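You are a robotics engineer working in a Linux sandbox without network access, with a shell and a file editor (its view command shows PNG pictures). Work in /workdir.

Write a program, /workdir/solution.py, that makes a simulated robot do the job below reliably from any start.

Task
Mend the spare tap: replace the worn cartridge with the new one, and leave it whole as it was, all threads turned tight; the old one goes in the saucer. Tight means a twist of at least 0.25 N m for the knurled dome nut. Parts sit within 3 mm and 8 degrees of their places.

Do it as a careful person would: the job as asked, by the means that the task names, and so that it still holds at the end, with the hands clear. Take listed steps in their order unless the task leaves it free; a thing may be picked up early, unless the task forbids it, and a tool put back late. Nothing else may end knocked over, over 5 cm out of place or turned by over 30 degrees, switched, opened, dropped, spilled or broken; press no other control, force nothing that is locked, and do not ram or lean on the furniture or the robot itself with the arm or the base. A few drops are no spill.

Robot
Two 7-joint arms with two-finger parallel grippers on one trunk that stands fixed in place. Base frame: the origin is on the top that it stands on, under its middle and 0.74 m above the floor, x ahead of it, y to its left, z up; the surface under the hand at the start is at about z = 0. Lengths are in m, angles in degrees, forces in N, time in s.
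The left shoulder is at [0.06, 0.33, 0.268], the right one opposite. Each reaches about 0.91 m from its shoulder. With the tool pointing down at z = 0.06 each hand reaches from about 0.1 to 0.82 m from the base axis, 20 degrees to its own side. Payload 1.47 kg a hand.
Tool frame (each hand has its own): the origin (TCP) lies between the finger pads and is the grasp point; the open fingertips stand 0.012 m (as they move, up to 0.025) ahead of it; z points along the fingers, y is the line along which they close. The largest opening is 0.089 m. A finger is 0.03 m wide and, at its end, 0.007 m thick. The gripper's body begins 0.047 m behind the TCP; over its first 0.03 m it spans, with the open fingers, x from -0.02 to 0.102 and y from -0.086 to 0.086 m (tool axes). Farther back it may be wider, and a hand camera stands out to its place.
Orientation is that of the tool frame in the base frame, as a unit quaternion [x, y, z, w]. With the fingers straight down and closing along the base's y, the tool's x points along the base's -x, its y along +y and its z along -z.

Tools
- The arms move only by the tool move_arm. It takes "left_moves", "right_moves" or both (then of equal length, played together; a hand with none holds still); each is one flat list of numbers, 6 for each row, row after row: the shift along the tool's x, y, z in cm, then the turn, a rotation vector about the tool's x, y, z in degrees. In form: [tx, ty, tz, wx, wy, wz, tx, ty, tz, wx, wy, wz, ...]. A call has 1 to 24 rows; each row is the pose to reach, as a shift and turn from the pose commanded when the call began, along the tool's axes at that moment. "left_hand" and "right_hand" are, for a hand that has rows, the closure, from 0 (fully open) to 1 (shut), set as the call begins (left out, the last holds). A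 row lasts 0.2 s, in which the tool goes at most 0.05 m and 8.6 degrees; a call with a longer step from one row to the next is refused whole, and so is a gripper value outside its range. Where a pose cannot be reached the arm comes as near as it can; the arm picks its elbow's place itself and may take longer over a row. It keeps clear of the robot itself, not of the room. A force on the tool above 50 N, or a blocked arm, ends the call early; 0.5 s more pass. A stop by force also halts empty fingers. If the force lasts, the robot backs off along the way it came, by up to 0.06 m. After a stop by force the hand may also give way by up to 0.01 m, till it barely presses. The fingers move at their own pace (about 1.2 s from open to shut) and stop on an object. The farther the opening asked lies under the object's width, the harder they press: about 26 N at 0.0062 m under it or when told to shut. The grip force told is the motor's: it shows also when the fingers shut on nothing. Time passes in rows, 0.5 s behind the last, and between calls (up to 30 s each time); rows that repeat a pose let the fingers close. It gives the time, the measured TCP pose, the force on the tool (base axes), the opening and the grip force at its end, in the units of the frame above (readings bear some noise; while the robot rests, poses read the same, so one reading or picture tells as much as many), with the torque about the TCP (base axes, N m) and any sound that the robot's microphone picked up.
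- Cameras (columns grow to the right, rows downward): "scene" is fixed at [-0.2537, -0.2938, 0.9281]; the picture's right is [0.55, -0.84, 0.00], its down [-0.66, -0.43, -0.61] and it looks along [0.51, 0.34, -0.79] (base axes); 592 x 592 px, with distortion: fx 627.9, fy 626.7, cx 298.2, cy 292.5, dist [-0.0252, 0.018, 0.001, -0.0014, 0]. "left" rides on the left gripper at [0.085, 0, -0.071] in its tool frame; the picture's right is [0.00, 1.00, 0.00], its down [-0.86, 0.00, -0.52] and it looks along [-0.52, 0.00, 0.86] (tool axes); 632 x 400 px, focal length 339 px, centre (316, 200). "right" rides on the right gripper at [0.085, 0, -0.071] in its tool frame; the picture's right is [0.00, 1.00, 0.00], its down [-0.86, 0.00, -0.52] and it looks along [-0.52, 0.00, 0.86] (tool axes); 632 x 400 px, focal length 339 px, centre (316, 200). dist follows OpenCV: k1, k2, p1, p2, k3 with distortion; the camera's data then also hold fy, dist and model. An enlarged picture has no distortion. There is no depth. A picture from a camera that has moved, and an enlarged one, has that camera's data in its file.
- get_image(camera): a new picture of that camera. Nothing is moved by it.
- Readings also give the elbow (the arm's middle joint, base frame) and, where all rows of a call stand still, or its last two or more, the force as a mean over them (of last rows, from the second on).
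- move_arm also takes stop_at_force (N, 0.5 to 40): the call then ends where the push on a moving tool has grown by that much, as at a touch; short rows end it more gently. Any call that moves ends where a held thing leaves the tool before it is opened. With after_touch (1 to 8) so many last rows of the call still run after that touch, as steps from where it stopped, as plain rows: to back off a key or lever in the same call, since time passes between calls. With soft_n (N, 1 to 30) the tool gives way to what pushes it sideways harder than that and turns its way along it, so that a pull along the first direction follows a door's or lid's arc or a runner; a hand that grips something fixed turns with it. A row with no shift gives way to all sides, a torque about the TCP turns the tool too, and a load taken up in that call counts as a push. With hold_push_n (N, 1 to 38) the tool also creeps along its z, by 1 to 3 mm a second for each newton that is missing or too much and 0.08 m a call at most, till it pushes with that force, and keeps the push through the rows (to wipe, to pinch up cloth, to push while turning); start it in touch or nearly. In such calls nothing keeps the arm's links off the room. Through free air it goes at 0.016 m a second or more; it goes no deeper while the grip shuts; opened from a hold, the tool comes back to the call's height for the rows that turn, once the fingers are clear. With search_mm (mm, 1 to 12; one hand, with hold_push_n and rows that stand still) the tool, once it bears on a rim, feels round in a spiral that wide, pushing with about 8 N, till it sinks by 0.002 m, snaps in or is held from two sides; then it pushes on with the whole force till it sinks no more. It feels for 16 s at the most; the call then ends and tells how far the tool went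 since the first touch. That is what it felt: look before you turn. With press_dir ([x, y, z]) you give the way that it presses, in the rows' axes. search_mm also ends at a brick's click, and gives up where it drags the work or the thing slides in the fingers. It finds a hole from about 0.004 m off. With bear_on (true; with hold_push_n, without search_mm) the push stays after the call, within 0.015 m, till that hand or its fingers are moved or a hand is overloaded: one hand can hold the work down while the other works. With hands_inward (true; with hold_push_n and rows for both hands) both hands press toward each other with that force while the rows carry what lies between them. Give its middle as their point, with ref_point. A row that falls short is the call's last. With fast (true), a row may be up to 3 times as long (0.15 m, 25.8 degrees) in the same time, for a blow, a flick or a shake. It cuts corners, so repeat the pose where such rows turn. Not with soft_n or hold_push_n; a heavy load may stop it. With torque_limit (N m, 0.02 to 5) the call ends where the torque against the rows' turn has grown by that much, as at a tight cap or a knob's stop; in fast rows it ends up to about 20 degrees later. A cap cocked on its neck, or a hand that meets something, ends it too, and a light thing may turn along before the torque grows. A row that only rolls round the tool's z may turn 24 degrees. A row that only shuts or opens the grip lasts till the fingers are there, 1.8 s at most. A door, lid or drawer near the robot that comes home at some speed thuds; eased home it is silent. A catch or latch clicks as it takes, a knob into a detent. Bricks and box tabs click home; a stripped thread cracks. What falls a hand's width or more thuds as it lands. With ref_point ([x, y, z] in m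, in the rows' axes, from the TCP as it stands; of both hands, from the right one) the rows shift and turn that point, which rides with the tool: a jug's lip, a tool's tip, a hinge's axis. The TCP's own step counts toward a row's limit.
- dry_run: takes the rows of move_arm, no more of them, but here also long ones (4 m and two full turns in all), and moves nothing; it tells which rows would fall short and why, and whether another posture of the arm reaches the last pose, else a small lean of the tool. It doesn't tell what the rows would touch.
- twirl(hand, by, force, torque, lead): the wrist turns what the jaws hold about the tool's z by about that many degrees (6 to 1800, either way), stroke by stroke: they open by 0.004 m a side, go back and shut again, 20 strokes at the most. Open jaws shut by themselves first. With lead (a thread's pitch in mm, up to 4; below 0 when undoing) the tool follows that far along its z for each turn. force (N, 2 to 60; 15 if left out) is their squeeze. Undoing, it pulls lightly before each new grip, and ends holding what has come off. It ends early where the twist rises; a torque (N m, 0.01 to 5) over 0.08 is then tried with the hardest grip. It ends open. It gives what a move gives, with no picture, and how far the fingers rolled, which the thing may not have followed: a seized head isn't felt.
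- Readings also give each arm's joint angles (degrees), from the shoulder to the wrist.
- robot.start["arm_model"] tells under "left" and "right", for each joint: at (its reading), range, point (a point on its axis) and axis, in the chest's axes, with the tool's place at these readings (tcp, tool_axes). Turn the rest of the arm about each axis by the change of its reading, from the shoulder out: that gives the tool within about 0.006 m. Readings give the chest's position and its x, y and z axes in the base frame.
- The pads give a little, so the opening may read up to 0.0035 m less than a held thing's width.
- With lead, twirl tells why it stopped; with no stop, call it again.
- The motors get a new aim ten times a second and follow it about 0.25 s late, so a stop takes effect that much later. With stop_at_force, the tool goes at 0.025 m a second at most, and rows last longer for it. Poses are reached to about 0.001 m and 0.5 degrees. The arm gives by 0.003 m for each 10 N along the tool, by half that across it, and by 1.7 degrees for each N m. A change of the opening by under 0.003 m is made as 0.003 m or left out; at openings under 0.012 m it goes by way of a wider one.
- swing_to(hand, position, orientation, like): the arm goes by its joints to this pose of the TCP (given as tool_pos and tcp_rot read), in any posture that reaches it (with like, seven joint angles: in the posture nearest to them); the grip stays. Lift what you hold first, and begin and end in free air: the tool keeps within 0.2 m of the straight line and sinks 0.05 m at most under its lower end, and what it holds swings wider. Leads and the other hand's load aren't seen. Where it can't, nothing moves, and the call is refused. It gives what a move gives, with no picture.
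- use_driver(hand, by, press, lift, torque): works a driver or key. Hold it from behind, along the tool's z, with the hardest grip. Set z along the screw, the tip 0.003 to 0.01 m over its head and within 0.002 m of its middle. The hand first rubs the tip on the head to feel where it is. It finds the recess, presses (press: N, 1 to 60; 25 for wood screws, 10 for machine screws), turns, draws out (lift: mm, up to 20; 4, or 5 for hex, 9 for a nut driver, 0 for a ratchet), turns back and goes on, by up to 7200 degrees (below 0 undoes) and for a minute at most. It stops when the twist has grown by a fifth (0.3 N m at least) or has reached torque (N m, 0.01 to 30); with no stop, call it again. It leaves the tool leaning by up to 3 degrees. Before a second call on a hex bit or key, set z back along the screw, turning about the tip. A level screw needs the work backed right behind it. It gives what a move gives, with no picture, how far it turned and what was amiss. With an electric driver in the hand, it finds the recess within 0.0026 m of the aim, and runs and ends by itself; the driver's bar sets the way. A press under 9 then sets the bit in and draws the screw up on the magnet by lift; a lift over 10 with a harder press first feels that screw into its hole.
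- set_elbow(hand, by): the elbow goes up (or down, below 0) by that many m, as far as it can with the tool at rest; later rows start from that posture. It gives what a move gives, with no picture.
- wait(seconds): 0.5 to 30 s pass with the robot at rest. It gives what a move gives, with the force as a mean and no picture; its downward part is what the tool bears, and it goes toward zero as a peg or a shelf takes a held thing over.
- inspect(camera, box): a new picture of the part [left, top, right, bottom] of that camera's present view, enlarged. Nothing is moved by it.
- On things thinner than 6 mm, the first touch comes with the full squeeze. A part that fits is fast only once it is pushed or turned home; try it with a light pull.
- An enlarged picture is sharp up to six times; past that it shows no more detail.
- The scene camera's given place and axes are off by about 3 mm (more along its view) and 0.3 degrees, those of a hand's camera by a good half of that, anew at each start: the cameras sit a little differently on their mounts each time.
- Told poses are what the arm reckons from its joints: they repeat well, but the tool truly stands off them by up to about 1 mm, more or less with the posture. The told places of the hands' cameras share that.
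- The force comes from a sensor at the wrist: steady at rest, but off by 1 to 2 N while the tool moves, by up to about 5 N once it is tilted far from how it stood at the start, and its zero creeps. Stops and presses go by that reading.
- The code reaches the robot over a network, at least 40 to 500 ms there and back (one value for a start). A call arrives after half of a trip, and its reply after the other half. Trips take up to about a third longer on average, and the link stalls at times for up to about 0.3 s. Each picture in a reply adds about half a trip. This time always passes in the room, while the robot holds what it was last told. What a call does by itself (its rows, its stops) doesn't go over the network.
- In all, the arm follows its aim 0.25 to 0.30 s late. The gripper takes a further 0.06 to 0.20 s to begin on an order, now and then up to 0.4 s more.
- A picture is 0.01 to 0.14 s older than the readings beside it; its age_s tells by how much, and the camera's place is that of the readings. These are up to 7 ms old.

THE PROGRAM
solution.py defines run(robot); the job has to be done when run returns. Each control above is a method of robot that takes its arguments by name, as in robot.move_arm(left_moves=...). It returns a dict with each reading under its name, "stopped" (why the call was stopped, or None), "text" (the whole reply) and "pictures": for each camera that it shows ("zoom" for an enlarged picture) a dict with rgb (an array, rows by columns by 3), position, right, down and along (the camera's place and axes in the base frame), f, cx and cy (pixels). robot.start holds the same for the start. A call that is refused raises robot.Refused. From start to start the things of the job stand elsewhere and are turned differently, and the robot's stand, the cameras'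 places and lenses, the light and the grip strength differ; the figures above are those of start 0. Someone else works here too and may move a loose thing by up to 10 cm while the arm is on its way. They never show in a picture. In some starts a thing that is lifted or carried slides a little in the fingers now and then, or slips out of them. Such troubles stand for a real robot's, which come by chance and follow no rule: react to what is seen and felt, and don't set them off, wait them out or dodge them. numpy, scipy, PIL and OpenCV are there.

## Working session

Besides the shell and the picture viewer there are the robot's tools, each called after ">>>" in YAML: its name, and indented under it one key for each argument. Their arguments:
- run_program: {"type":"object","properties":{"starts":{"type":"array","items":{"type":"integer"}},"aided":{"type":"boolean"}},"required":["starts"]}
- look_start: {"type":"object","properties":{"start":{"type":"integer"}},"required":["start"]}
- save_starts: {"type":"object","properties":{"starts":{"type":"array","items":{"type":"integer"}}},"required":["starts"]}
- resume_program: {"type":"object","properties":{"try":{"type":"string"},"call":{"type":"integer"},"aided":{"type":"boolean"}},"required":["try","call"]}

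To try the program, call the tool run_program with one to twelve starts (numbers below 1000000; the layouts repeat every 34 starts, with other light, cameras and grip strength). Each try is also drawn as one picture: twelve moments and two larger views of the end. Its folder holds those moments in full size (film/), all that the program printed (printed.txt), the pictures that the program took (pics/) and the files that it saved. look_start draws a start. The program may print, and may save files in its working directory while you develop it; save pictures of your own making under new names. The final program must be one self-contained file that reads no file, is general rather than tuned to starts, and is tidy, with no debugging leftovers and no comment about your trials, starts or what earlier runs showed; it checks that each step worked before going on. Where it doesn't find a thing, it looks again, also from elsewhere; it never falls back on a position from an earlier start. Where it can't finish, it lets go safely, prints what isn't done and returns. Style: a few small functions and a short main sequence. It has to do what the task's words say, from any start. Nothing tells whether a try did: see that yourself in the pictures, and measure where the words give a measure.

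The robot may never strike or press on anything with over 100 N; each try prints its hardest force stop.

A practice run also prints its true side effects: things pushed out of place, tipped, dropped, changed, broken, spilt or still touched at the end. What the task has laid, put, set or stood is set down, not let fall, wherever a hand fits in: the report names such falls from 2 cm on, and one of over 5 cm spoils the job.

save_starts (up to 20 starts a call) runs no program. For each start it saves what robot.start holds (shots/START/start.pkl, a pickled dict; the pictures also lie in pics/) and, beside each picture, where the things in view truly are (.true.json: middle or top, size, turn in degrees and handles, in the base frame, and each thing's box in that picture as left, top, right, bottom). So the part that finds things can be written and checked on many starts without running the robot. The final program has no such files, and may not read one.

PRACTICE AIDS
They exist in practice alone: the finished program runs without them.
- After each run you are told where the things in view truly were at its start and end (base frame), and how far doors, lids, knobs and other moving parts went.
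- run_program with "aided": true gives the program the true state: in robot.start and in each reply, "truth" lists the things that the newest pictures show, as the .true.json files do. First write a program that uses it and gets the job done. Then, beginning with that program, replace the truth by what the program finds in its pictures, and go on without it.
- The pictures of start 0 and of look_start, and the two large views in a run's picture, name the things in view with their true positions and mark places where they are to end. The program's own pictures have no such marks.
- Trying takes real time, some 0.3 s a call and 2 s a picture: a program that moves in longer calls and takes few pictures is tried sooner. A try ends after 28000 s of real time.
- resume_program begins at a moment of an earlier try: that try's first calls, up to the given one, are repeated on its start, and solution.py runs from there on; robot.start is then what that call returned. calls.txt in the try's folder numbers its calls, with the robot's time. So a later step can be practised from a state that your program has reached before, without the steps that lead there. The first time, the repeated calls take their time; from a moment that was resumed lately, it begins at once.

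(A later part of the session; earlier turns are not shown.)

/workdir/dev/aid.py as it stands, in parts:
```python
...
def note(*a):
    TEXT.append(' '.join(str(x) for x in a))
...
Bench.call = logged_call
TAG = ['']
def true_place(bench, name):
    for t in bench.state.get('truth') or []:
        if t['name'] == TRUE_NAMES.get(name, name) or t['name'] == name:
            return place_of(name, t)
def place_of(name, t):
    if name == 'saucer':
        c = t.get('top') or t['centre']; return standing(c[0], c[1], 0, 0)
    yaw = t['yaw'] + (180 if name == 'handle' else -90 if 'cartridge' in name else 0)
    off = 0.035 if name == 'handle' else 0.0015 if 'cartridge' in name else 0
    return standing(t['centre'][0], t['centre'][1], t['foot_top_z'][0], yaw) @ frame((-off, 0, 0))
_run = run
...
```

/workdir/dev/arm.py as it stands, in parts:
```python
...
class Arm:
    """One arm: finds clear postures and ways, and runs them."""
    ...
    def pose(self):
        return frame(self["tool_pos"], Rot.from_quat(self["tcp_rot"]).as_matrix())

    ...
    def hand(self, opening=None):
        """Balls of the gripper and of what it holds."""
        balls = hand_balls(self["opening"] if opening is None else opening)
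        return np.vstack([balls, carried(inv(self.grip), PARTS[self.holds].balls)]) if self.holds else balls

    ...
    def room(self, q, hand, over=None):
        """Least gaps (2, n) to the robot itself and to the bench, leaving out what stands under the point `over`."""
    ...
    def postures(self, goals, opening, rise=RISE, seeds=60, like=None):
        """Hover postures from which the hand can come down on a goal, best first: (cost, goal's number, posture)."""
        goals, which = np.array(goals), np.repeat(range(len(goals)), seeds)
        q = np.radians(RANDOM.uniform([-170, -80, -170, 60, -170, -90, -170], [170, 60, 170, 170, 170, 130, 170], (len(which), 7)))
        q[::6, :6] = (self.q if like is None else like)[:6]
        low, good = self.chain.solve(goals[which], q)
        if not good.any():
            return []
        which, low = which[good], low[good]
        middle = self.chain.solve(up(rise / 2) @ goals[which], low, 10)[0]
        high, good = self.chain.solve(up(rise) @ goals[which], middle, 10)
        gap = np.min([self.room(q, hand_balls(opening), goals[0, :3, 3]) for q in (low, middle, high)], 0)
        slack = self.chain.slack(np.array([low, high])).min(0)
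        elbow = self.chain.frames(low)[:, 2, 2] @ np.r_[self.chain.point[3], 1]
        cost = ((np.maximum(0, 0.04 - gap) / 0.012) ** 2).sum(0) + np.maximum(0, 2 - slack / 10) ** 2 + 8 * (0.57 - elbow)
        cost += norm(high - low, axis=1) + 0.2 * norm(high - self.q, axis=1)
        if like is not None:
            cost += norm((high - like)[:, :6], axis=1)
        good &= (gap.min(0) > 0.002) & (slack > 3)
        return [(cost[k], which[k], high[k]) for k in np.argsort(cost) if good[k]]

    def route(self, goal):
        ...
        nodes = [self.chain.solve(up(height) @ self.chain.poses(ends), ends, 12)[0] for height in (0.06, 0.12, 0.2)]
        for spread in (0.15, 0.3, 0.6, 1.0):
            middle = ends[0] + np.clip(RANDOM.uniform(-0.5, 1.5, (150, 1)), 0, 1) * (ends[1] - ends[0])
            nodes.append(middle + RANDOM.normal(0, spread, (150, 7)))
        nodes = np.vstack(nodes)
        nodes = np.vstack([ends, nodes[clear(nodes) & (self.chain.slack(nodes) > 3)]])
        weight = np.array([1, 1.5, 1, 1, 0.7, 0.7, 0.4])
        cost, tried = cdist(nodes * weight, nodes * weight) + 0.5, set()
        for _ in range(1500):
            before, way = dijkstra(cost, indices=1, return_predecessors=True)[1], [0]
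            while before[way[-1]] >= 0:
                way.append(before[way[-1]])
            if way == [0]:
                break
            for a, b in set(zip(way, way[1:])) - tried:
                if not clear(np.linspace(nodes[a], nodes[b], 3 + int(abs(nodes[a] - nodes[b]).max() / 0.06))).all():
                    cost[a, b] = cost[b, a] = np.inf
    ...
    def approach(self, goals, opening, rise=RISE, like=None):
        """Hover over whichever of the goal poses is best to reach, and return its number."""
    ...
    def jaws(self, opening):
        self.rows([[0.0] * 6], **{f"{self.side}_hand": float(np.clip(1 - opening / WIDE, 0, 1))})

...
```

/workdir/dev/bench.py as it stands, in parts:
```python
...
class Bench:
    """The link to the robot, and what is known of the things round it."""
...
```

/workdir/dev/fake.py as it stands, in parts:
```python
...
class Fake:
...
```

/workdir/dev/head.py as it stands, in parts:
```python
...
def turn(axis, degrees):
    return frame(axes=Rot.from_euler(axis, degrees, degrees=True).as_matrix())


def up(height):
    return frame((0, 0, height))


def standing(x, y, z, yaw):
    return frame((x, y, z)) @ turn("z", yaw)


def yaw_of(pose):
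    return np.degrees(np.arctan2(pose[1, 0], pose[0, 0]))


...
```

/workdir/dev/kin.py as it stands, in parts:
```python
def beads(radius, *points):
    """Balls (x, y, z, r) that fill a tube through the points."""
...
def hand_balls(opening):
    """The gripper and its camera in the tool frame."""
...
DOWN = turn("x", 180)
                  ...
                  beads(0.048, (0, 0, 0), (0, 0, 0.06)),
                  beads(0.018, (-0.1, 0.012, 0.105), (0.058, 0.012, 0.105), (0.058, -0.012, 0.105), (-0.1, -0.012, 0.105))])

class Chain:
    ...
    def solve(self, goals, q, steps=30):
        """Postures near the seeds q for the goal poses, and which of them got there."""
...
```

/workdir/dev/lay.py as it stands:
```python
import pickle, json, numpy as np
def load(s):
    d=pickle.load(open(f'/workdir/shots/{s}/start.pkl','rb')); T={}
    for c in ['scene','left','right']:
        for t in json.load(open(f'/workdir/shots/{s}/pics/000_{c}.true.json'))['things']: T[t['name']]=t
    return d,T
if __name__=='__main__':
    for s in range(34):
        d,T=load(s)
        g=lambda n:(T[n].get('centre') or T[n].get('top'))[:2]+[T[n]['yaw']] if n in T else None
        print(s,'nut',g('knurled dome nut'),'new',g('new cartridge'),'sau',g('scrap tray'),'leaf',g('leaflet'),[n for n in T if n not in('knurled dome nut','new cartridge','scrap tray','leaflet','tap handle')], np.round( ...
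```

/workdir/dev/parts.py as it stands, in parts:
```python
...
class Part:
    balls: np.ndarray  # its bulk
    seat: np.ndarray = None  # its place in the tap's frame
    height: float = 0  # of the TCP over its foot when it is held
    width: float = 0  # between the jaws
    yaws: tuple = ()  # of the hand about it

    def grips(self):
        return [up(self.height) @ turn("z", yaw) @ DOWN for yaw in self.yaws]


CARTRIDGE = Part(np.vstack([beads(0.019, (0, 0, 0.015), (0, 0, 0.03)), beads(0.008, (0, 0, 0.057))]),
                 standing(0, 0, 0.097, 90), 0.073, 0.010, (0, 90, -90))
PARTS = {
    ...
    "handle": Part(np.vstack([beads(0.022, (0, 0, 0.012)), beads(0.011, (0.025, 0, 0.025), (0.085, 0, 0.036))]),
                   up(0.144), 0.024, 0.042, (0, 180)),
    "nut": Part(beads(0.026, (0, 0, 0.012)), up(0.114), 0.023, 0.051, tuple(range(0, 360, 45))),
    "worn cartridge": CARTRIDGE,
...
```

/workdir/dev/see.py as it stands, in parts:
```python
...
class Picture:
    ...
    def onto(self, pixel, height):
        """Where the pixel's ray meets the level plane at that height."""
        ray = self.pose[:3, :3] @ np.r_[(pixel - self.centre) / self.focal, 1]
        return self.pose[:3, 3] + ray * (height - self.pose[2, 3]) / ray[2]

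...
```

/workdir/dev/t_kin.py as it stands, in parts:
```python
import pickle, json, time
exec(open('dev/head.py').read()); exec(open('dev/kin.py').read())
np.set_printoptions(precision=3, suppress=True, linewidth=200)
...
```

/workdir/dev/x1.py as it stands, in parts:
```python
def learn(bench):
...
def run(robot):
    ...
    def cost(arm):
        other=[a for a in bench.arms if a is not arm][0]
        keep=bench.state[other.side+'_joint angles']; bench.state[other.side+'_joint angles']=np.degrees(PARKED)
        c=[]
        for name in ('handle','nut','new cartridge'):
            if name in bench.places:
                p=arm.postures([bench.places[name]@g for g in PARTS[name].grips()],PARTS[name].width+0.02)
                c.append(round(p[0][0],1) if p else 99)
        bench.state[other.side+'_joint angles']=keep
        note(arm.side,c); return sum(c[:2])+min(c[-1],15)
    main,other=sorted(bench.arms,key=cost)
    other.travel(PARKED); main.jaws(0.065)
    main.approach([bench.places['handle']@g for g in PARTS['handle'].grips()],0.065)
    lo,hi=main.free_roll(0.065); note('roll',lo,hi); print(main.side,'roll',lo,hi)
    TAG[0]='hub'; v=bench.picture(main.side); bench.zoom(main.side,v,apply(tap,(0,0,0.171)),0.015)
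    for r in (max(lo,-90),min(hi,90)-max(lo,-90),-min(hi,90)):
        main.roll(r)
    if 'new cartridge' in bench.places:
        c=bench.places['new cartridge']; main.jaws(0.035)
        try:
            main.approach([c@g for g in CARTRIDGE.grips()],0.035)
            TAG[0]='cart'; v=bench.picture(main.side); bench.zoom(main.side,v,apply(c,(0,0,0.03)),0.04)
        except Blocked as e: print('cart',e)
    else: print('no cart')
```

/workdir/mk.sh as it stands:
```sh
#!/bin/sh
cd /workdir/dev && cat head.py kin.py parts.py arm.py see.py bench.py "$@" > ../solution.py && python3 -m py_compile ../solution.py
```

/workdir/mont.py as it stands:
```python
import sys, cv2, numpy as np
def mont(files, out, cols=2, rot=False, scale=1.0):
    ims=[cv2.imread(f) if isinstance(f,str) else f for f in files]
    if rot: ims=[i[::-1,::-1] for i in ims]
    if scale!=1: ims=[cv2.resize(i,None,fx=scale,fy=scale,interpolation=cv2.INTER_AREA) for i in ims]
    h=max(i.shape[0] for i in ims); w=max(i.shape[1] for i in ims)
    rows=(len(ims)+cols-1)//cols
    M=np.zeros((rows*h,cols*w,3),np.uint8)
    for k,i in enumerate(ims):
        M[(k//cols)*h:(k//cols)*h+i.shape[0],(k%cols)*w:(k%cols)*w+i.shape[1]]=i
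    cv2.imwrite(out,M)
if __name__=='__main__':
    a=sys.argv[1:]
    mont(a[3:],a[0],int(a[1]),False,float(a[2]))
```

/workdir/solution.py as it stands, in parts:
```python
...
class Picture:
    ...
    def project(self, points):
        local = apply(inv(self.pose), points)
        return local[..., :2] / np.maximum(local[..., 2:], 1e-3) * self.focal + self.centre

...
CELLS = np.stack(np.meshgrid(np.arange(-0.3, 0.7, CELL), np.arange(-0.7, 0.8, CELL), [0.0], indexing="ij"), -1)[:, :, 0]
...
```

```bash
cd /workdir && python3 - <<'E'
s=open('dev/parts.py').read()
s=s.replace('''    height: float = 0  # of the TCP over its foot when it is held
    width: float = 0  # between the jaws
    yaws: tuple = ()  # of the hand about it

    def grips(self):
        return [up(self.height) @ turn("z", yaw) @ DOWN for yaw in self.yaws]
''','''    width: float = 0  # between the jaws
    grips: list = ()  # poses of the tool on it


def grip_at(height, yaw, lean=0):
    """The tool's pose on a part, leaning about the middle of the pads' ends."""
    return up(height - 0.015) @ turn("z", yaw) @ DOWN @ turn("y", lean) @ up(-0.017 if lean else -0.015)
''')
s=s.replace("standing(0, 0, 0.097, 90), 0.073, 0.010, (0, 90, -90))","standing(0, 0, 0.097, 90), 0.010, [grip_at(0.073, yaw, lean) for lean in (0, 25, -25) for yaw in (0, 90, -90, 180)])")
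s=s.replace("up(0.144), 0.024, 0.042, (0, 180))","up(0.144), 0.042, [grip_at(0.024, yaw) for yaw in (0, 180)])")
s=s.replace("up(0.114), 0.023, 0.051, tuple(range(0, 360, 45)))","up(0.114), 0.051, [grip_at(0.023, yaw) for yaw in range(0, 360, 45)])")
open('dev/parts.py','w').write(s)
s=open('dev/x1.py').read().replace('.grips()','.grips')
open('dev/x1.py','w').write(s)
s=open('dev/arm.py').read()
s=s.replace("cost += norm(high - low, axis=1) + 0.2 * norm(high - self.q, axis=1)","cost += norm(high - low, axis=1) + 0.2 * norm(high - self.q, axis=1) + 30 * (1 + goals[which, 2, 2])")
s=s.replace("range(1500)","range(400)")
open('dev/arm.py','w').write(s)
s=open('dev/aid.py').read()
s=s.replace("TAG = ['']","""TAG = ['']
_route = Arm.route
def logged_route(self, goal):
    t = time.process_time()
    try:
        way = _route(self, goal)
    except Blocked:
        note('  route FAILED', self.side, np.degrees(self.q).round(), np.degrees(goal).round(), self.room(np.array([self.q, goal]), self.hand()).round(3).tolist(), '%.1f s' % (time.process_time() - t)); raise
    note('  route', self.side, len(way), 'legs; room', self.room(np.array([self.q, goal]), self.hand()).round(3).tolist(), '%.1f s' % (time.process_time() - t))
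    return way
Arm.route = logged_route""")
open('dev/aid.py','w').write(s)
E
./mk.sh x1.py aid.py; for n in 4 22 31 32; do python3 dev/fake.py $n; cut -c1-220 /tmp/fake/log.txt | grep -E "route|swing"; done
```

```text
-- 4 left roll -195 140
calls 23 sim 21.96833061043325 cpu 2
   swings 6 ['right [np.float64(3.2), np.float64(7.6), np.float64(11.0)]', 'left [np.float64(3.5), np.float64(6.8), np.float64(11.0)]']
  route right 1 legs; room [[0.059, 0.058], [0.042, 0.04]] 0.2 s
1 1.4 swing_to r  p [ 0.2363 -0.18    0.4154] yaw 180.0 F [0. 0. 0.] Tz 0.0 o 0.0887 g 0.1 q [  64  -27  -28  109    9  119 -136]  ok
  route left 1 legs; room [[0.059, 0.059], [0.043, 0.043]] 0.1 s
3 2.9 swing_to l  p [0.2363 0.18   0.4154] yaw 180.0 F [0. 0. 0.] Tz 0.0 o 0.0887 g 0.0 q [  42  -24  -13  109   12  120 -145]  ok
  route right 1 legs; room [[0.058, 0.062], [0.155, 0.223]] 0.1 s
9 6.3 swing_to r  p [ 0.3989 -0.3648  0.4389] yaw 56.4 F [0. 0. 0.] Tz 0.0 o 0.0887 g 0.1 q [-43 -14  31  92   4 112 -68]  ok
10 9.7 swing_to r  p [ 0.2796 -0.7105  0.4778] yaw -60.0 F [0. 0. 0.] Tz 0.0 o 0.0887 g 0.1 q [-150    0   90   75    0  105    0]  ok
  route left 1 legs; room [[0.059, 0.053], [0.123, 0.064]] 0.1 s
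12 14.1 swing_to l  p [0.17  0.08  0.253] yaw -90.0 F [0. 0. 0.] Tz 0.0 o 0.065 g 0.0 q [ 60 -41   5 148   4  74 -27]  ok
  route left 1 legs; room [[0.053, 0.026], [0.055, 0.071]] 0.1 s
20 22.0 swing_to l  p [ 0.0912 -0.0473  0.1584] yaw -77.0 F [0. 0. 0.] Tz 0.0 o 0.035 g 0.0 q [ 78   7   6 118   2  79   6]  ok
-- 22 left roll -195 135
calls 23 sim 21.23823827095786 cpu 2
   swings 6 ['right [np.float64(3.2), np.float64(7.6), np.float64(2.3)]', 'left [np.float64(3.4), np.float64(6.8), np.float64(2.4)]']
  route right 1 legs; room [[0.061, 0.059], [0.048, 0.041]] 0.1 s
1 1.4 swing_to r  p [ 0.2363 -0.18    0.4154] yaw 180.0 F [0. 0. 0.] Tz 0.0 o 0.0888 g 0.1 q [  55  -25  -22  109   10  119 -140]  ok
  route left 1 legs; room [[0.057, 0.058], [0.036, 0.039]] 0.1 s
3 2.9 swing_to l  p [0.2363 0.18   0.4154] yaw 180.0 F [0. 0. 0.] Tz 0.0 o 0.0888 g 0.0 q [  68  -28  -30  109    8  118 -134]  ok
  route right 1 legs; room [[0.059, 0.062], [0.119, 0.223]] 0.1 s
9 6.2 swing_to r  p [ 0.4007 -0.3709  0.4319] yaw 57.0 F [0. 0. 0.] Tz 0.0 o 0.0888 g 0.1 q [-48 -13  34  92   5 112 -70]  ok
10 9.5 swing_to r  p [ 0.2796 -0.7103  0.4777] yaw -60.0 F [0. 0. 0.] Tz 0.0 o 0.0888 g 0.1 q [-150    0   90   75    0  105    0]  ok
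  route left 1 legs; room [[0.058, 0.053], [0.135, 0.064]] 0.1 s
12 13.6 swing_to l  p [0.17  0.08  0.253] yaw -90.0 F [0. 0. 0.] Tz 0.0 o 0.065 g 0.0 q [ 54 -42   9 148   7  74 -30]  ok
  route left 1 legs; room [[0.053, 0.062], [0.055, 0.025]] 0.1 s
20 21.2 swing_to l  p [ 0.2672 -0.0415  0.158 ] yaw -83.0 F [0. 0. 0.] Tz 0.0 o 0.035 g 0.0 q [ 56  -3   5 133   0  50 -22]  ok
-- 31 right roll -330 5
calls 24 sim 32.170988786319185 cpu 2
   swings 7 ['right [np.float64(2.8), np.float64(10.3), np.float64(4.8)]', 'left [np.float64(4.5), np.float64(11.9), np.float64(5.2)]']
  route right 1 legs; room [[0.062, 0.059], [0.052, 0.043]] 0.1 s
1 1.5 swing_to r  p [ 0.2363 -0.18    0.4154] yaw -180.0 F [0. 0. 0.] Tz 0.0 o 0.0889 g 0.2 q [  38  -23  -10  109   13  121 -146]  ok
  route left 1 legs; room [[0.06, 0.059], [0.044, 0.043]] 0.1 s
3 9.1 swing_to l  p [0.2363 0.18   0.4154] yaw 180.0 F [0. 0. 0.] Tz 0.0 o 0.0889 g 0.1 q [  31  -23   -5  109   14  121 -148]  ok
  route left 1 legs; room [[0.059, 0.062], [0.075, 0.124]] 0.2 s
9 12.1 swing_to l  p [0.4019 0.3831 0.4203] yaw -58.2 F [0. 0. 0.] Tz 0.0 o 0.0889 g 0.1 q [-59 -11  42  92   7 113 -74]  ok
10 15.1 swing_to l  p [0.2794 0.7103 0.4775] yaw 60.0 F [0. 0. 0.] Tz 0.0 o 0.0889 g 0.1 q [-150    0   90   75    0  105    0]  ok
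  route right 1 legs; room [[0.059, 0.057], [0.074, 0.064]] 0.1 s
12 23.8 swing_to r  p [0.08  0.17  0.253] yaw -90.0 F [0. 0. 0.] Tz 0.0 o 0.065 g 0.2 q [-22 -19 101 106  20  71 163]  ok
  route right 1 legs; room [[0.057, 0.056], [0.055, 0.071]] 0.1 s
20 30.2 swing_to r  p [0.1395 0.2281 0.3693] yaw -57.8 F [0. 0. 0.] Tz 0.0 o 0.035 g 0.2 q [ 21   7  55  97  22  65 125]  ok
21 32.2 swing_to r  p [0.1877 0.2881 0.1584] yaw -27.0 F [0. 0. 0.] Tz 0.0 o 0.035 g 0.2 q [63 33 10 87 23 59 86]  ok
-- 32 left roll -195 140
calls 23 sim 23.61711325969483 cpu 2
   swings 6 ['right [np.float64(3.2), np.float64(7.6), np.float64(6.3)]', 'left [np.float64(3.5), np.float64(6.8), np.float64(4.4)]']
  route right 1 legs; room [[0.06, 0.059], [0.045, 0.041]] 0.1 s
1 1.6 swing_to r  p [ 0.2363 -0.18    0.4154] yaw -180.0 F [0. 0. 0.] Tz 0.0 o 0.0887 g 0.0 q [  57  -26  -23  109   10  119 -139]  ok
  route left 1 legs; room [[0.059, 0.059], [0.043, 0.043]] 0.1 s
3 3.0 swing_to l  p [0.2363 0.18   0.4154] yaw 180.0 F [0. 0. 0.] Tz 0.0 o 0.0887 g 0.0 q [  42  -24  -13  109   12  120 -145]  ok
  route right 1 legs; room [[0.059, 0.062], [0.14, 0.223]] 0.2 s
9 6.3 swing_to r  p [ 0.4005 -0.3696  0.433 ] yaw 56.9 F [0. 0. 0.] Tz 0.0 o 0.0887 g 0.0 q [-47 -13  33  92   5 112 -70]  ok
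10 9.6 swing_to r  p [ 0.2798 -0.7104  0.4776] yaw -60.0 F [0. 0. 0.] Tz 0.0 o 0.0887 g 0.0 q [-150    0   90   75    0  105    0]  ok
  route left 1 legs; room [[0.059, 0.053], [0.114, 0.064]] 0.1 s
12 14.0 swing_to l  p [0.17  0.08  0.253] yaw -90.0 F [0. 0. 0.] Tz 0.0 o 0.065 g 0.0 q [ 60 -41   5 148   4  74 -27]  ok
  route left 1 legs; room [[0.053, 0.04], [0.055, 0.071]] 0.1 s
20 23.6 swing_to l  p [ 0.1095 -0.2222  0.1584] yaw 42.0 F [0. 0. 0.] Tz 0.0 o 0.035 g 0.0 q [ 68  13  12 118  30  40  99]  ok
```

```bash
cd /workdir && cat > /tmp/t.py <<'E'
import sys; sys.path.insert(0,'/workdir/dev')
from fake import *
import pickle
p,st=pickle.load(open('runs/005_start0/a0.pkl','rb')); P=S.Picture(p)
print(P.pose[:3,3])
for z in (0.10,0.11,0.12): print(z,[P.onto(np.array(uv)/1.5,z).round(3).tolist() for uv in [(322,275),(327,338),(200,345),(10,270)]])
p,st=pickle.load(open('runs/005_start0/a2.pkl','rb')); P=S.Picture(p)
print(P.pose[:3,3])
f=Fake(4); b=S.Bench(f); b.leaf=None; S.learn(b); b.open=S.ndimage.distance_transform_edt(~b.leaf)*0.01
b.state['right_joint angles']=np.degrees(S.PARKED)
arm=b.arms[1]; c=b.places['new cartridge']
for g in S.CARTRIDGE.grips:
    G=c@g; r=arm.postures([G],0.03)
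    if r:
        low=arm.chain.solve(G,r[0][2][None])[0]
        print(round(S.yaw_of(G)),G[:3,2].round(2),round(r[0][0],1),arm.room(low,S.hand_balls(0.03),G[:3,3]).ravel().round(3))
    else: print(round(S.yaw_of(G)),G[:3,2].round(2))
E
python3 /tmp/t.py; python3 mont.py pics/m.png 2 1.5 runs/005_start0/a0.png runs/005_start0/a2.png runs/005_start0/a4.png runs/007_start0/a0.png
```

```text
[0.1688 0.1662 0.3702]
0.1 [[0.078, 0.02, 0.1], [0.073, -0.026, 0.1], [-0.011, -0.031, 0.1], [-0.108, 0.025, 0.1]]
0.11 [[0.081, 0.026, 0.11], [0.077, -0.019, 0.11], [-0.004, -0.024, 0.11], [-0.098, 0.03, 0.11]]
0.12 [[0.084, 0.031, 0.12], [0.08, -0.012, 0.12], [0.003, -0.017, 0.12], [-0.088, 0.035, 0.12]]
[0.1692 0.1652 0.2318]
13 [ 0. -0. -1.]
103 [ 0.  0. -1.] 11.9 [0.004 0.048]
-77 [-0. -0. -1.] 11.0 [0.004 0.048]
-167 [-0.  0. -1.]
13 [ 0.41  0.1  -0.91]
103 [-0.1   0.41 -0.91] 14.6 [0.018 0.051]
-77 [ 0.1  -0.41 -0.91]
-167 [-0.41 -0.1  -0.91]
13 [-0.41 -0.1  -0.91]
103 [ 0.1  -0.41 -0.91]
-77 [-0.1   0.41 -0.91] 13.7 [0.018 0.051]
-167 [ 0.41  0.1  -0.91]
```

View /workdir/pics/m.png

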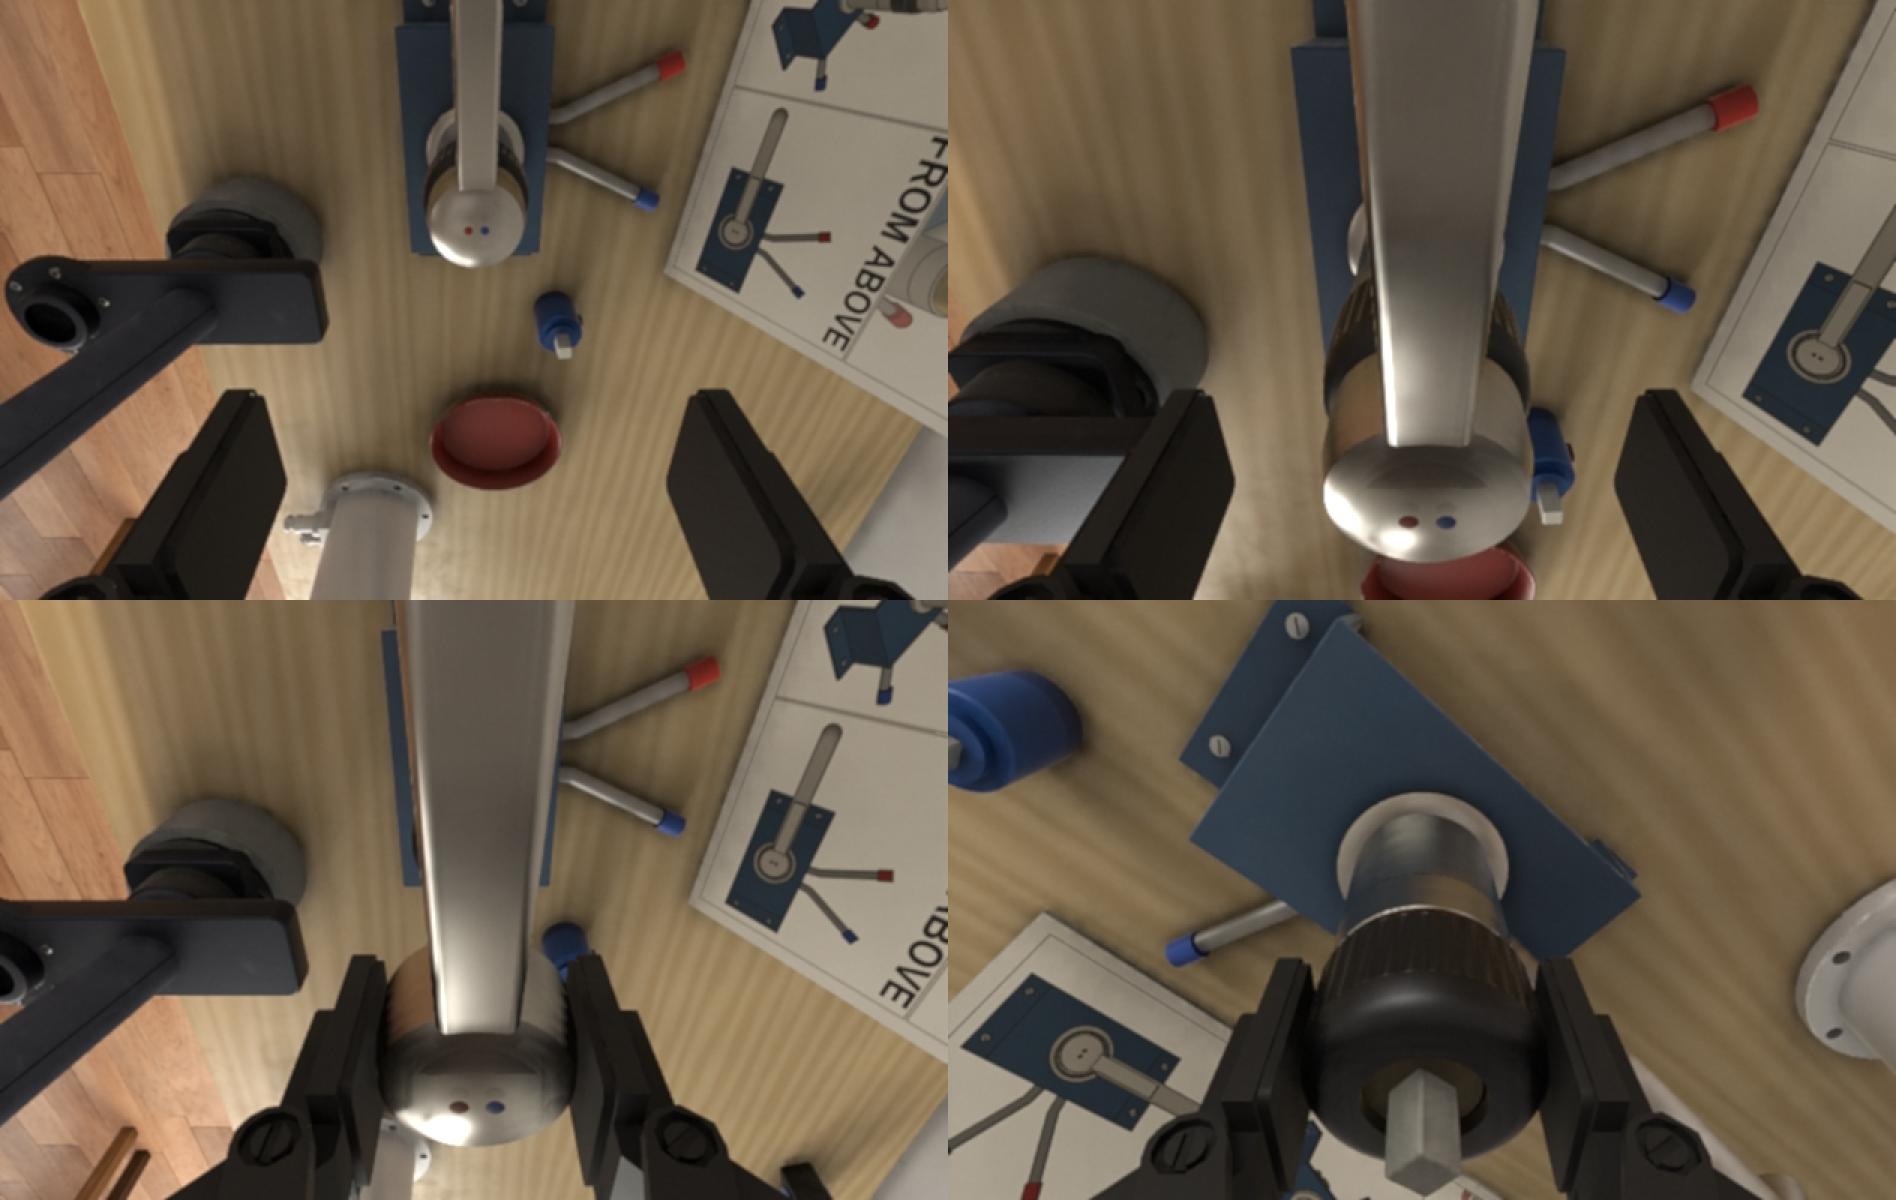

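```bash
cd /workdir && python3 - <<'E'
s=open('dev/kin.py').read()
s=s.replace("beads(0.018, (-0.1, 0.012, 0.105), (0.058, 0.012, 0.105), (0.058, -0.012, 0.105), (-0.1, -0.012, 0.105))","beads(0.012, (-0.1, 0.013, 0.1), (0.068, 0.013, 0.1), (0.068, -0.013, 0.1), (-0.1, -0.013, 0.1))")
open('dev/kin.py','w').write(s)
s=open('dev/x1.py').read()
s=s.replace("""            TAG[0]='cart';""","""            TAG[0]='cart';""").replace("main.approach([c@g for g in CARTRIDGE.grips],0.035)","k=main.approach([c@g for g in CARTRIDGE.grips],0.03); print('grip',k)").replace("main.jaws(0.035)","main.jaws(0.03)")
s=s.replace("c.append(round(p[0][0],1) if p else 99)","c.append(round(float(p[0][0]),1) if p else 99)")
open('dev/x1.py','w').write(s)
E
./mk.sh x1.py aid.py; python3 dev/fake.py 4
```

```text
-- 4 left roll -195 140
grip 2
calls 23 sim 21.605838331328485 cpu 3
   swings 6 ['right [3.2, 7.6, 10.2]', 'left [3.5, 6.8, 10.2]']
```

>>> run_program:
  starts: [106,120,134,107]
  aided: true

```text
start 106: the program ran to its end; ended at 27 s after 23 calls; force stops 0; side effects: none; picture: runs/014_start106/film.png
truly, at the start (base frame, m): new cartridge middle [0.091, -0.04, 0.033], turned 103.0 degrees; knurled dome nut middle [0.17, 0.08, 0.128], turned -90.0 degrees; tap handle middle [0.17, 0.115, 0.165], turned -90.0 degrees; leaflet middle [0.466, 0.194, 0.133], turned -90.0 degrees
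truly, at the end (base frame, m): new cartridge middle [0.091, -0.04, 0.033], turned 103.0 degrees; knurled dome nut middle [0.17, 0.08, 0.128], turned -90.0 degrees; scrap tray top [0.19, -0.21, 0.004], turned -90.0 degrees; saucer middle [0.19, -0.21, 0.012], turned -90.0 degrees; leaflet middle [0.466, 0.194, 0.133], turned -90.0 degrees
left roll -190 140
grip 2
calls 23 sim 25.9 cpu 3

start 120: the program ran to its end; ended at 30 s after 24 calls; force stops 0; side effects: none; picture: runs/014_start120/film.png
truly, at the start (base frame, m): new cartridge middle [0.245, 0.303, 0.033], turned -146.0 degrees; knurled dome nut middle [0.08, 0.17, 0.128], turned 90.0 degrees; tap handle middle [0.08, 0.135, 0.165], turned 90.0 degrees; scrap tray top [0.06, 0.46, 0.004], turned 90.0 degrees
truly, at the end (base frame, m): new cartridge middle [0.245, 0.303, 0.033], turned -146.0 degrees; knurled dome nut middle [0.08, 0.17, 0.128], turned 90.0 degrees; tap handle middle [0.08, 0.135, 0.165], turned 90.0 degrees; scrap tray top [0.06, 0.46, 0.004], turned 90.0 degrees; saucer middle [0.06, 0.46, 0.012], turned 90.0 degrees
right roll -325 5
grip 3
calls 24 sim 29.6 cpu 3

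start 134: the program ran to its end; ended at 28 s after 23 calls; force stops 0; side effects: none; picture: runs/014_start134/film.png
truly, at the start (base frame, m): new cartridge middle [0.103, -0.228, 0.033], turned -48.0 degrees; knurled dome nut middle [0.17, 0.08, 0.128], turned -90.0 degrees; tap handle middle [0.17, 0.115, 0.165], turned -90.0 degrees; scrap tray top [0.202, -0.086, 0.004], turned 44.0 degrees; leaflet middle [0.456, 0.027, 0.133], turned -77.0 degrees; saucer middle [0.202, -0.086, 0.012], turned 44.0 degrees
truly, at the end (base frame, m): new cartridge middle [0.103, -0.228, 0.033], turned -48.0 degrees; knurled dome nut middle [0.17, 0.08, 0.128], turned -90.0 degrees; tap handle middle [0.17, 0.115, 0.165], turned -90.0 degrees; scrap tray top [0.202, -0.086, 0.004], turned 44.0 degrees; saucer middle [0.202, -0.086, 0.012], turned 44.0 degrees; leaflet middle [0.456, 0.027, 0.133], turned -77.0 degrees
left roll -200 135
grip 11
calls 23 sim 27.3 cpu 3

start 107: the program ran to its end; ended at 31 s after 23 calls; force stops 0; side effects: none; picture: runs/014_start107/film.png
truly, at the start (base frame, m): new cartridge middle [0.014, -0.1, 0.033], turned 91.0 degrees; knurled dome nut middle [0.17, 0.08, 0.128], turned -90.0 degrees; tap handle middle [0.17, 0.115, 0.165], turned -90.0 degrees; leaflet middle [0.456, -0.005, 0.133], turned -100.0 degrees
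truly, at the end (base frame, m): new cartridge middle [0.014, -0.1, 0.033], turned 91.0 degrees; knurled dome nut middle [0.17, 0.08, 0.128], turned -90.0 degrees; tap handle middle [0.17, 0.115, 0.165], turned -90.0 degrees; scrap tray top [0.19, -0.21, 0.004], turned -90.0 degrees; saucer middle [0.19, -0.21, 0.012], turned -90.0 degrees
left roll -195 135
grip 2
calls 23 sim 30.0 cpu 3
```

```bash
cd /workdir; cut -c1-260 runs/014_start120/log.txt; cut -c1-260 runs/014_start134/log.txt | tail -12; ls runs/014_start120/pics; python3 mont.py pics/m.png 4 0.75 $(for s in 106 120 134 107; do ls runs/014_start$s/pics/00[5-9]*.png; done)
```

```text
  route right 1 legs; room [[0.062, 0.059], [0.052, 0.043]] 0.2 s
1 1.8 swing_to r  p [ 0.2356 -0.1799  0.4157] yaw 179.7 F [ 0.2 -0.4  0.5] Tz -0.03 o 0.0889 g 0.1 q [  27  -23   -2  109   14  122 -149]  
2 dry_run   every row is in reach
  route left 1 legs; room [[0.049, 0.058], [0.011, 0.04]] 0.1 s
3 3.4 swing_to l  p [0.2362 0.1796 0.4151] yaw 180.0 F [-0.1 -0.3 -0.3] Tz -0.01 o 0.0889 g 0.1 q [  61  -27  -26  109    9  119 -137]  
4 dry_run   every row is in reach
5 get_image scene survey 
6 get_image left survey 
7 get_image right survey 
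8 inspect left hub far 
right [2.8, 10.4, 1.8]
left [4.5, 11.8, 2.2]
  route left 1 legs; room [[0.058, 0.062], [0.094, 0.124]] 0.1 s
9 8.5 swing_to l  p [0.3996 0.3669 0.4363] yaw -56.5 F [-0.1 -0.2  0.1] Tz 0.0 o 0.0889 g 0.1 q [-41 -13  30  92   4 112 -68]  
10 11.5 swing_to l  p [0.2797 0.7115 0.4775] yaw 59.7 F [ 0.1 -0.2 -0.1] Tz 0.0 o 0.0889 g 0.1 q [-132    0   71   75    0  105    0]  
11 12.9 move_arm r {'right_hand': 0.2696629213483146} p [ 0.2362 -0.18    0.4157] yaw -179.9 F [ 0.3 -0.5  0.4] Tz -0.04 o 0.065 g 0.1 q [  27  -23   -2  109   14  122 -150]  
  route right 1 legs; room [[0.059, 0.056], [0.075, 0.064]] 0.2 s
12 20.1 swing_to r  p [0.0797 0.1702 0.2531] yaw -89.8 F [ 0.2 -0.1  0.2] Tz 0.0 o 0.065 g 0.1 q [-22 -20 100 106  21  72 162]  
13 dry_run  hub far every row is in reach
roll -325 5
14 get_image right hub 
15 inspect right hub 
16 22.1 move_arm r  p [0.0796 0.1701 0.2528] yaw -0.0 F [-0.2 -0.2  0. ] Tz 0.0 o 0.065 g 0.0 q [-32 -11 114 106  11  69  79]  
17 23.5 move_arm r  p [0.0807 0.1704 0.2538] yaw -95.1 F [ 0.1 -0.3  0.1] Tz 0.0 o 0.065 g 0.1 q [-20 -21  98 106  22  72 166]  
18 24.4 move_arm r  p [0.0801 0.1699 0.2531] yaw -90.2 F [-0.2 -0.1  0.1] Tz 0.0 o 0.065 g 0.0 q [-21 -20  99 106  21  71 162]  
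19 25.9 move_arm r {'right_hand': 0.6629213483146068} p [0.0801 0.1699 0.2531] yaw -90.2 F [-0.2 -0.1  0. ] Tz 0.01 o 0.03 g 0.1 q [-21 -20  99 106  21  71 162]  
  route right 1 legs; room [[0.056, 0.045], [0.054, 0.071]] 0.1 s
20 27.9 swing_to r  p [0.1749 0.2274 0.3972] yaw -72.8 F [-1.   0.1  0.6] Tz -0.06 o 0.03 g 0.2 q [ 22  11  57  87   4  72 149]  
21 29.6 swing_to r  p [0.2462 0.3021 0.1577] yaw -55.9 F [-0.1 -0.1  0. ] Tz 0.0 o 0.03 g 0.0 q [ 61  44  20  68 -15  71 137]  
22 dry_run  hub every row is in reach
23 get_image right cart 
24 inspect right cart 
roll -200 135
14 get_image left hub 
15 inspect left hub 
16 18.0 move_arm l  p [0.1698 0.08   0.2525] yaw 0.3 F [-0.3  0.   0.4] Tz 0.0 o 0.0648 g 0.0 q [ 28 -48  29 147  22  78  44]  
17 20.3 move_arm l  p [0.1701 0.0804 0.2528] yaw 179.9 F [0.1 0.  0.2] Tz 0.0 o 0.0648 g 0.1 q [  73  -42   -6  148   -4   74 -110]  
18 21.8 move_arm l  p [0.1699 0.08   0.2535] yaw -89.9 F [-0.2 -0.1  0.2] Tz 0.0 o 0.0648 g 0.0 q [ 51 -42  12 147   8  74 -32]  
19 23.2 move_arm l {'left_hand': 0.6629213483146068} p [0.1702 0.0801 0.2523] yaw -90.2 F [0.  0.1 0.3] Tz 0.0 o 0.03 g 0.2 q [ 52 -42  12 148   8  74 -32]  
  route left 1 legs; room [[0.053, 0.041], [0.053, 0.07]] 0.1 s
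20 27.3 swing_to l  p [ 0.109  -0.2223  0.1587] yaw 41.9 F [0.8 0.5 0.6] Tz -0.01 o 0.03 g 0.0 q [ 59  14  21 118  26  39 102]  
21 dry_run  hub every row is in reach
22 get_image left cart 
23 inspect left cart 
000_left.json
000_left.png
000_right.json
000_right.png
000_scene.json
000_scene.png
005_scene.json
005_scene.png
006_left.json
006_left.png
007_right.json
007_right.png
008_zoom.json
008_zoom.png
016_right.json
016_right.png
017_zoom.json
017_zoom.png
026_right.json
026_right.png
027_zoom.json
027_zoom.png
```

View /workdir/pics/m.png

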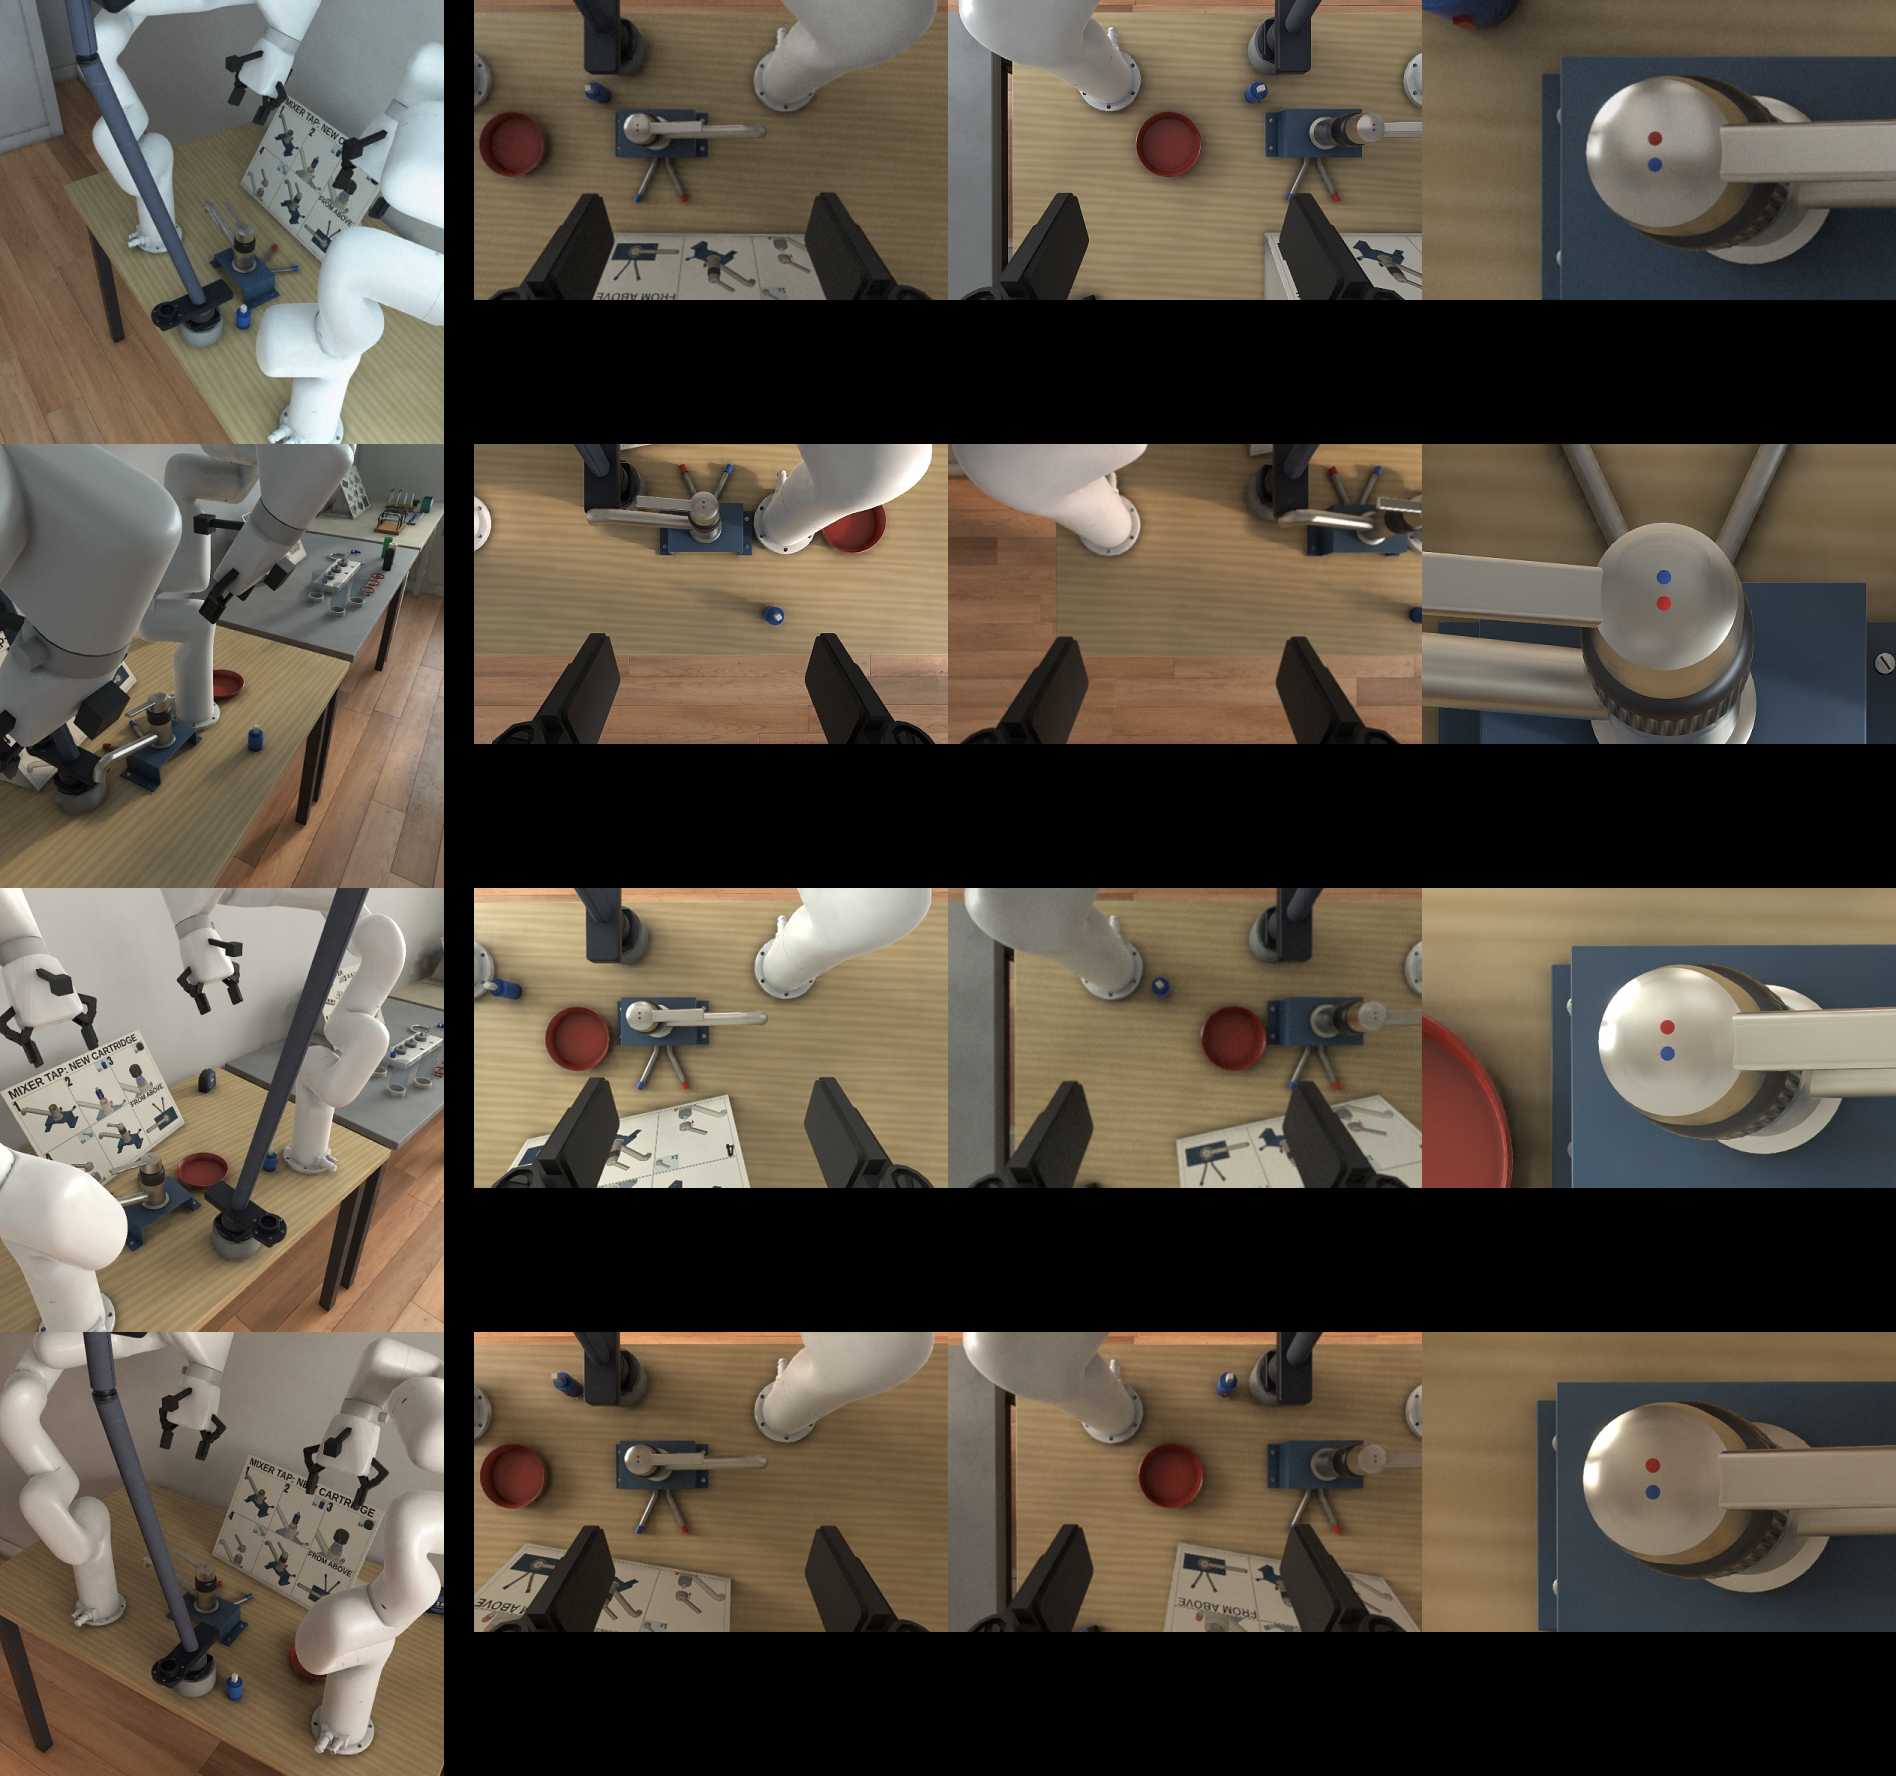

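```bash
cd /workdir && cat > dev/data.py <<'E'
import sys, pickle, glob, os, json, numpy as np, cv2
sys.path.insert(0,'/workdir')
import solution as S
np.set_printoptions(precision=3, suppress=True, linewidth=200)
def entries(run):
    """log entries with pictures attached"""
    L=pickle.load(open(run+'/log.pkl','rb')); files=sorted(f for f in glob.glob(run+'/pics/*.png') if not os.path.basename(f).startswith('000'))
    k=0
    for e in L['log']:
        for c,p in e.get('pics',{}).items():
            if k<len(files): p['file']=files[k]
            k+=1
    return L['log']
def data(e):
    c,p=next(iter(e['pics'].items())); return dict(p,rgb=cv2.imread(p['file'])[:,:,::-1])
def shots(pattern,tag=None):
    for run in sorted(glob.glob('/workdir/runs/'+pattern)):
        if os.path.exists(run+'/log.pkl'):
            for e in entries(run):
                if e.get('pics') and (tag is None or e['tag']==tag): yield os.path.basename(run),e
E
cat > /tmp/t.py <<'E'
import sys; sys.path.insert(0,'/workdir/dev')
from data import *
from mont import mont
ims=[]
for run,e in shots('014*','survey'):
    if e['kw']['camera']=='scene': continue
    P=S.Picture(data(e)); rgb=cv2.GaussianBlur(P.rgb,(0,0),1)+3
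    C=S.CELLS[(abs(S.CELLS[...,1])<0.3)&(abs(S.CELLS[...,0]-0.17)<0.12)]
    uv=P.project(C).round().astype(int); ok=((uv>=0)&(uv<P.size)).all(1)
    w=np.median(rgb[uv[ok,1],uv[ok,0]],0); L=np.log(rgb/w)
    a,b=L[...,0]-L[...,1],L[...,2]-L[...,1]
    print(run,w,np.log(w[0]/w[1]),np.log(w[2]/w[1]))
    ims+=[P.rgb[:,:,::-1].astype(np.uint8)]+[cv2.applyColorMap(np.clip(128+x*s,0,255).astype(np.uint8),cv2.COLORMAP_JET) for x,s in((a,128/0.3),(b,128/0.6))]
mont(ims,'/workdir/pics/m.png',3,scale=0.6)
E
python3 /tmp/t.py
```

```text
014_start106 [96.649 84.475 64.746] 0.13463075 -0.26597947
014_start106 [114.394 100.963  79.824] 0.1248971 -0.2349227
014_start107 [109.96   89.316  63.067] 0.20794366 -0.347974
014_start107 [104.589  84.607  59.81 ] 0.2120248 -0.34684598
014_start120 [136.376 119.766  91.556] 0.12988225 -0.26858377
014_start120 [135.018 113.114  83.148] 0.17701714 -0.30777255
014_start134 [147.174 130.978  98.672] 0.11658737 -0.28322414
014_start134 [107.614  93.453  67.782] 0.14108934 -0.32116374
```

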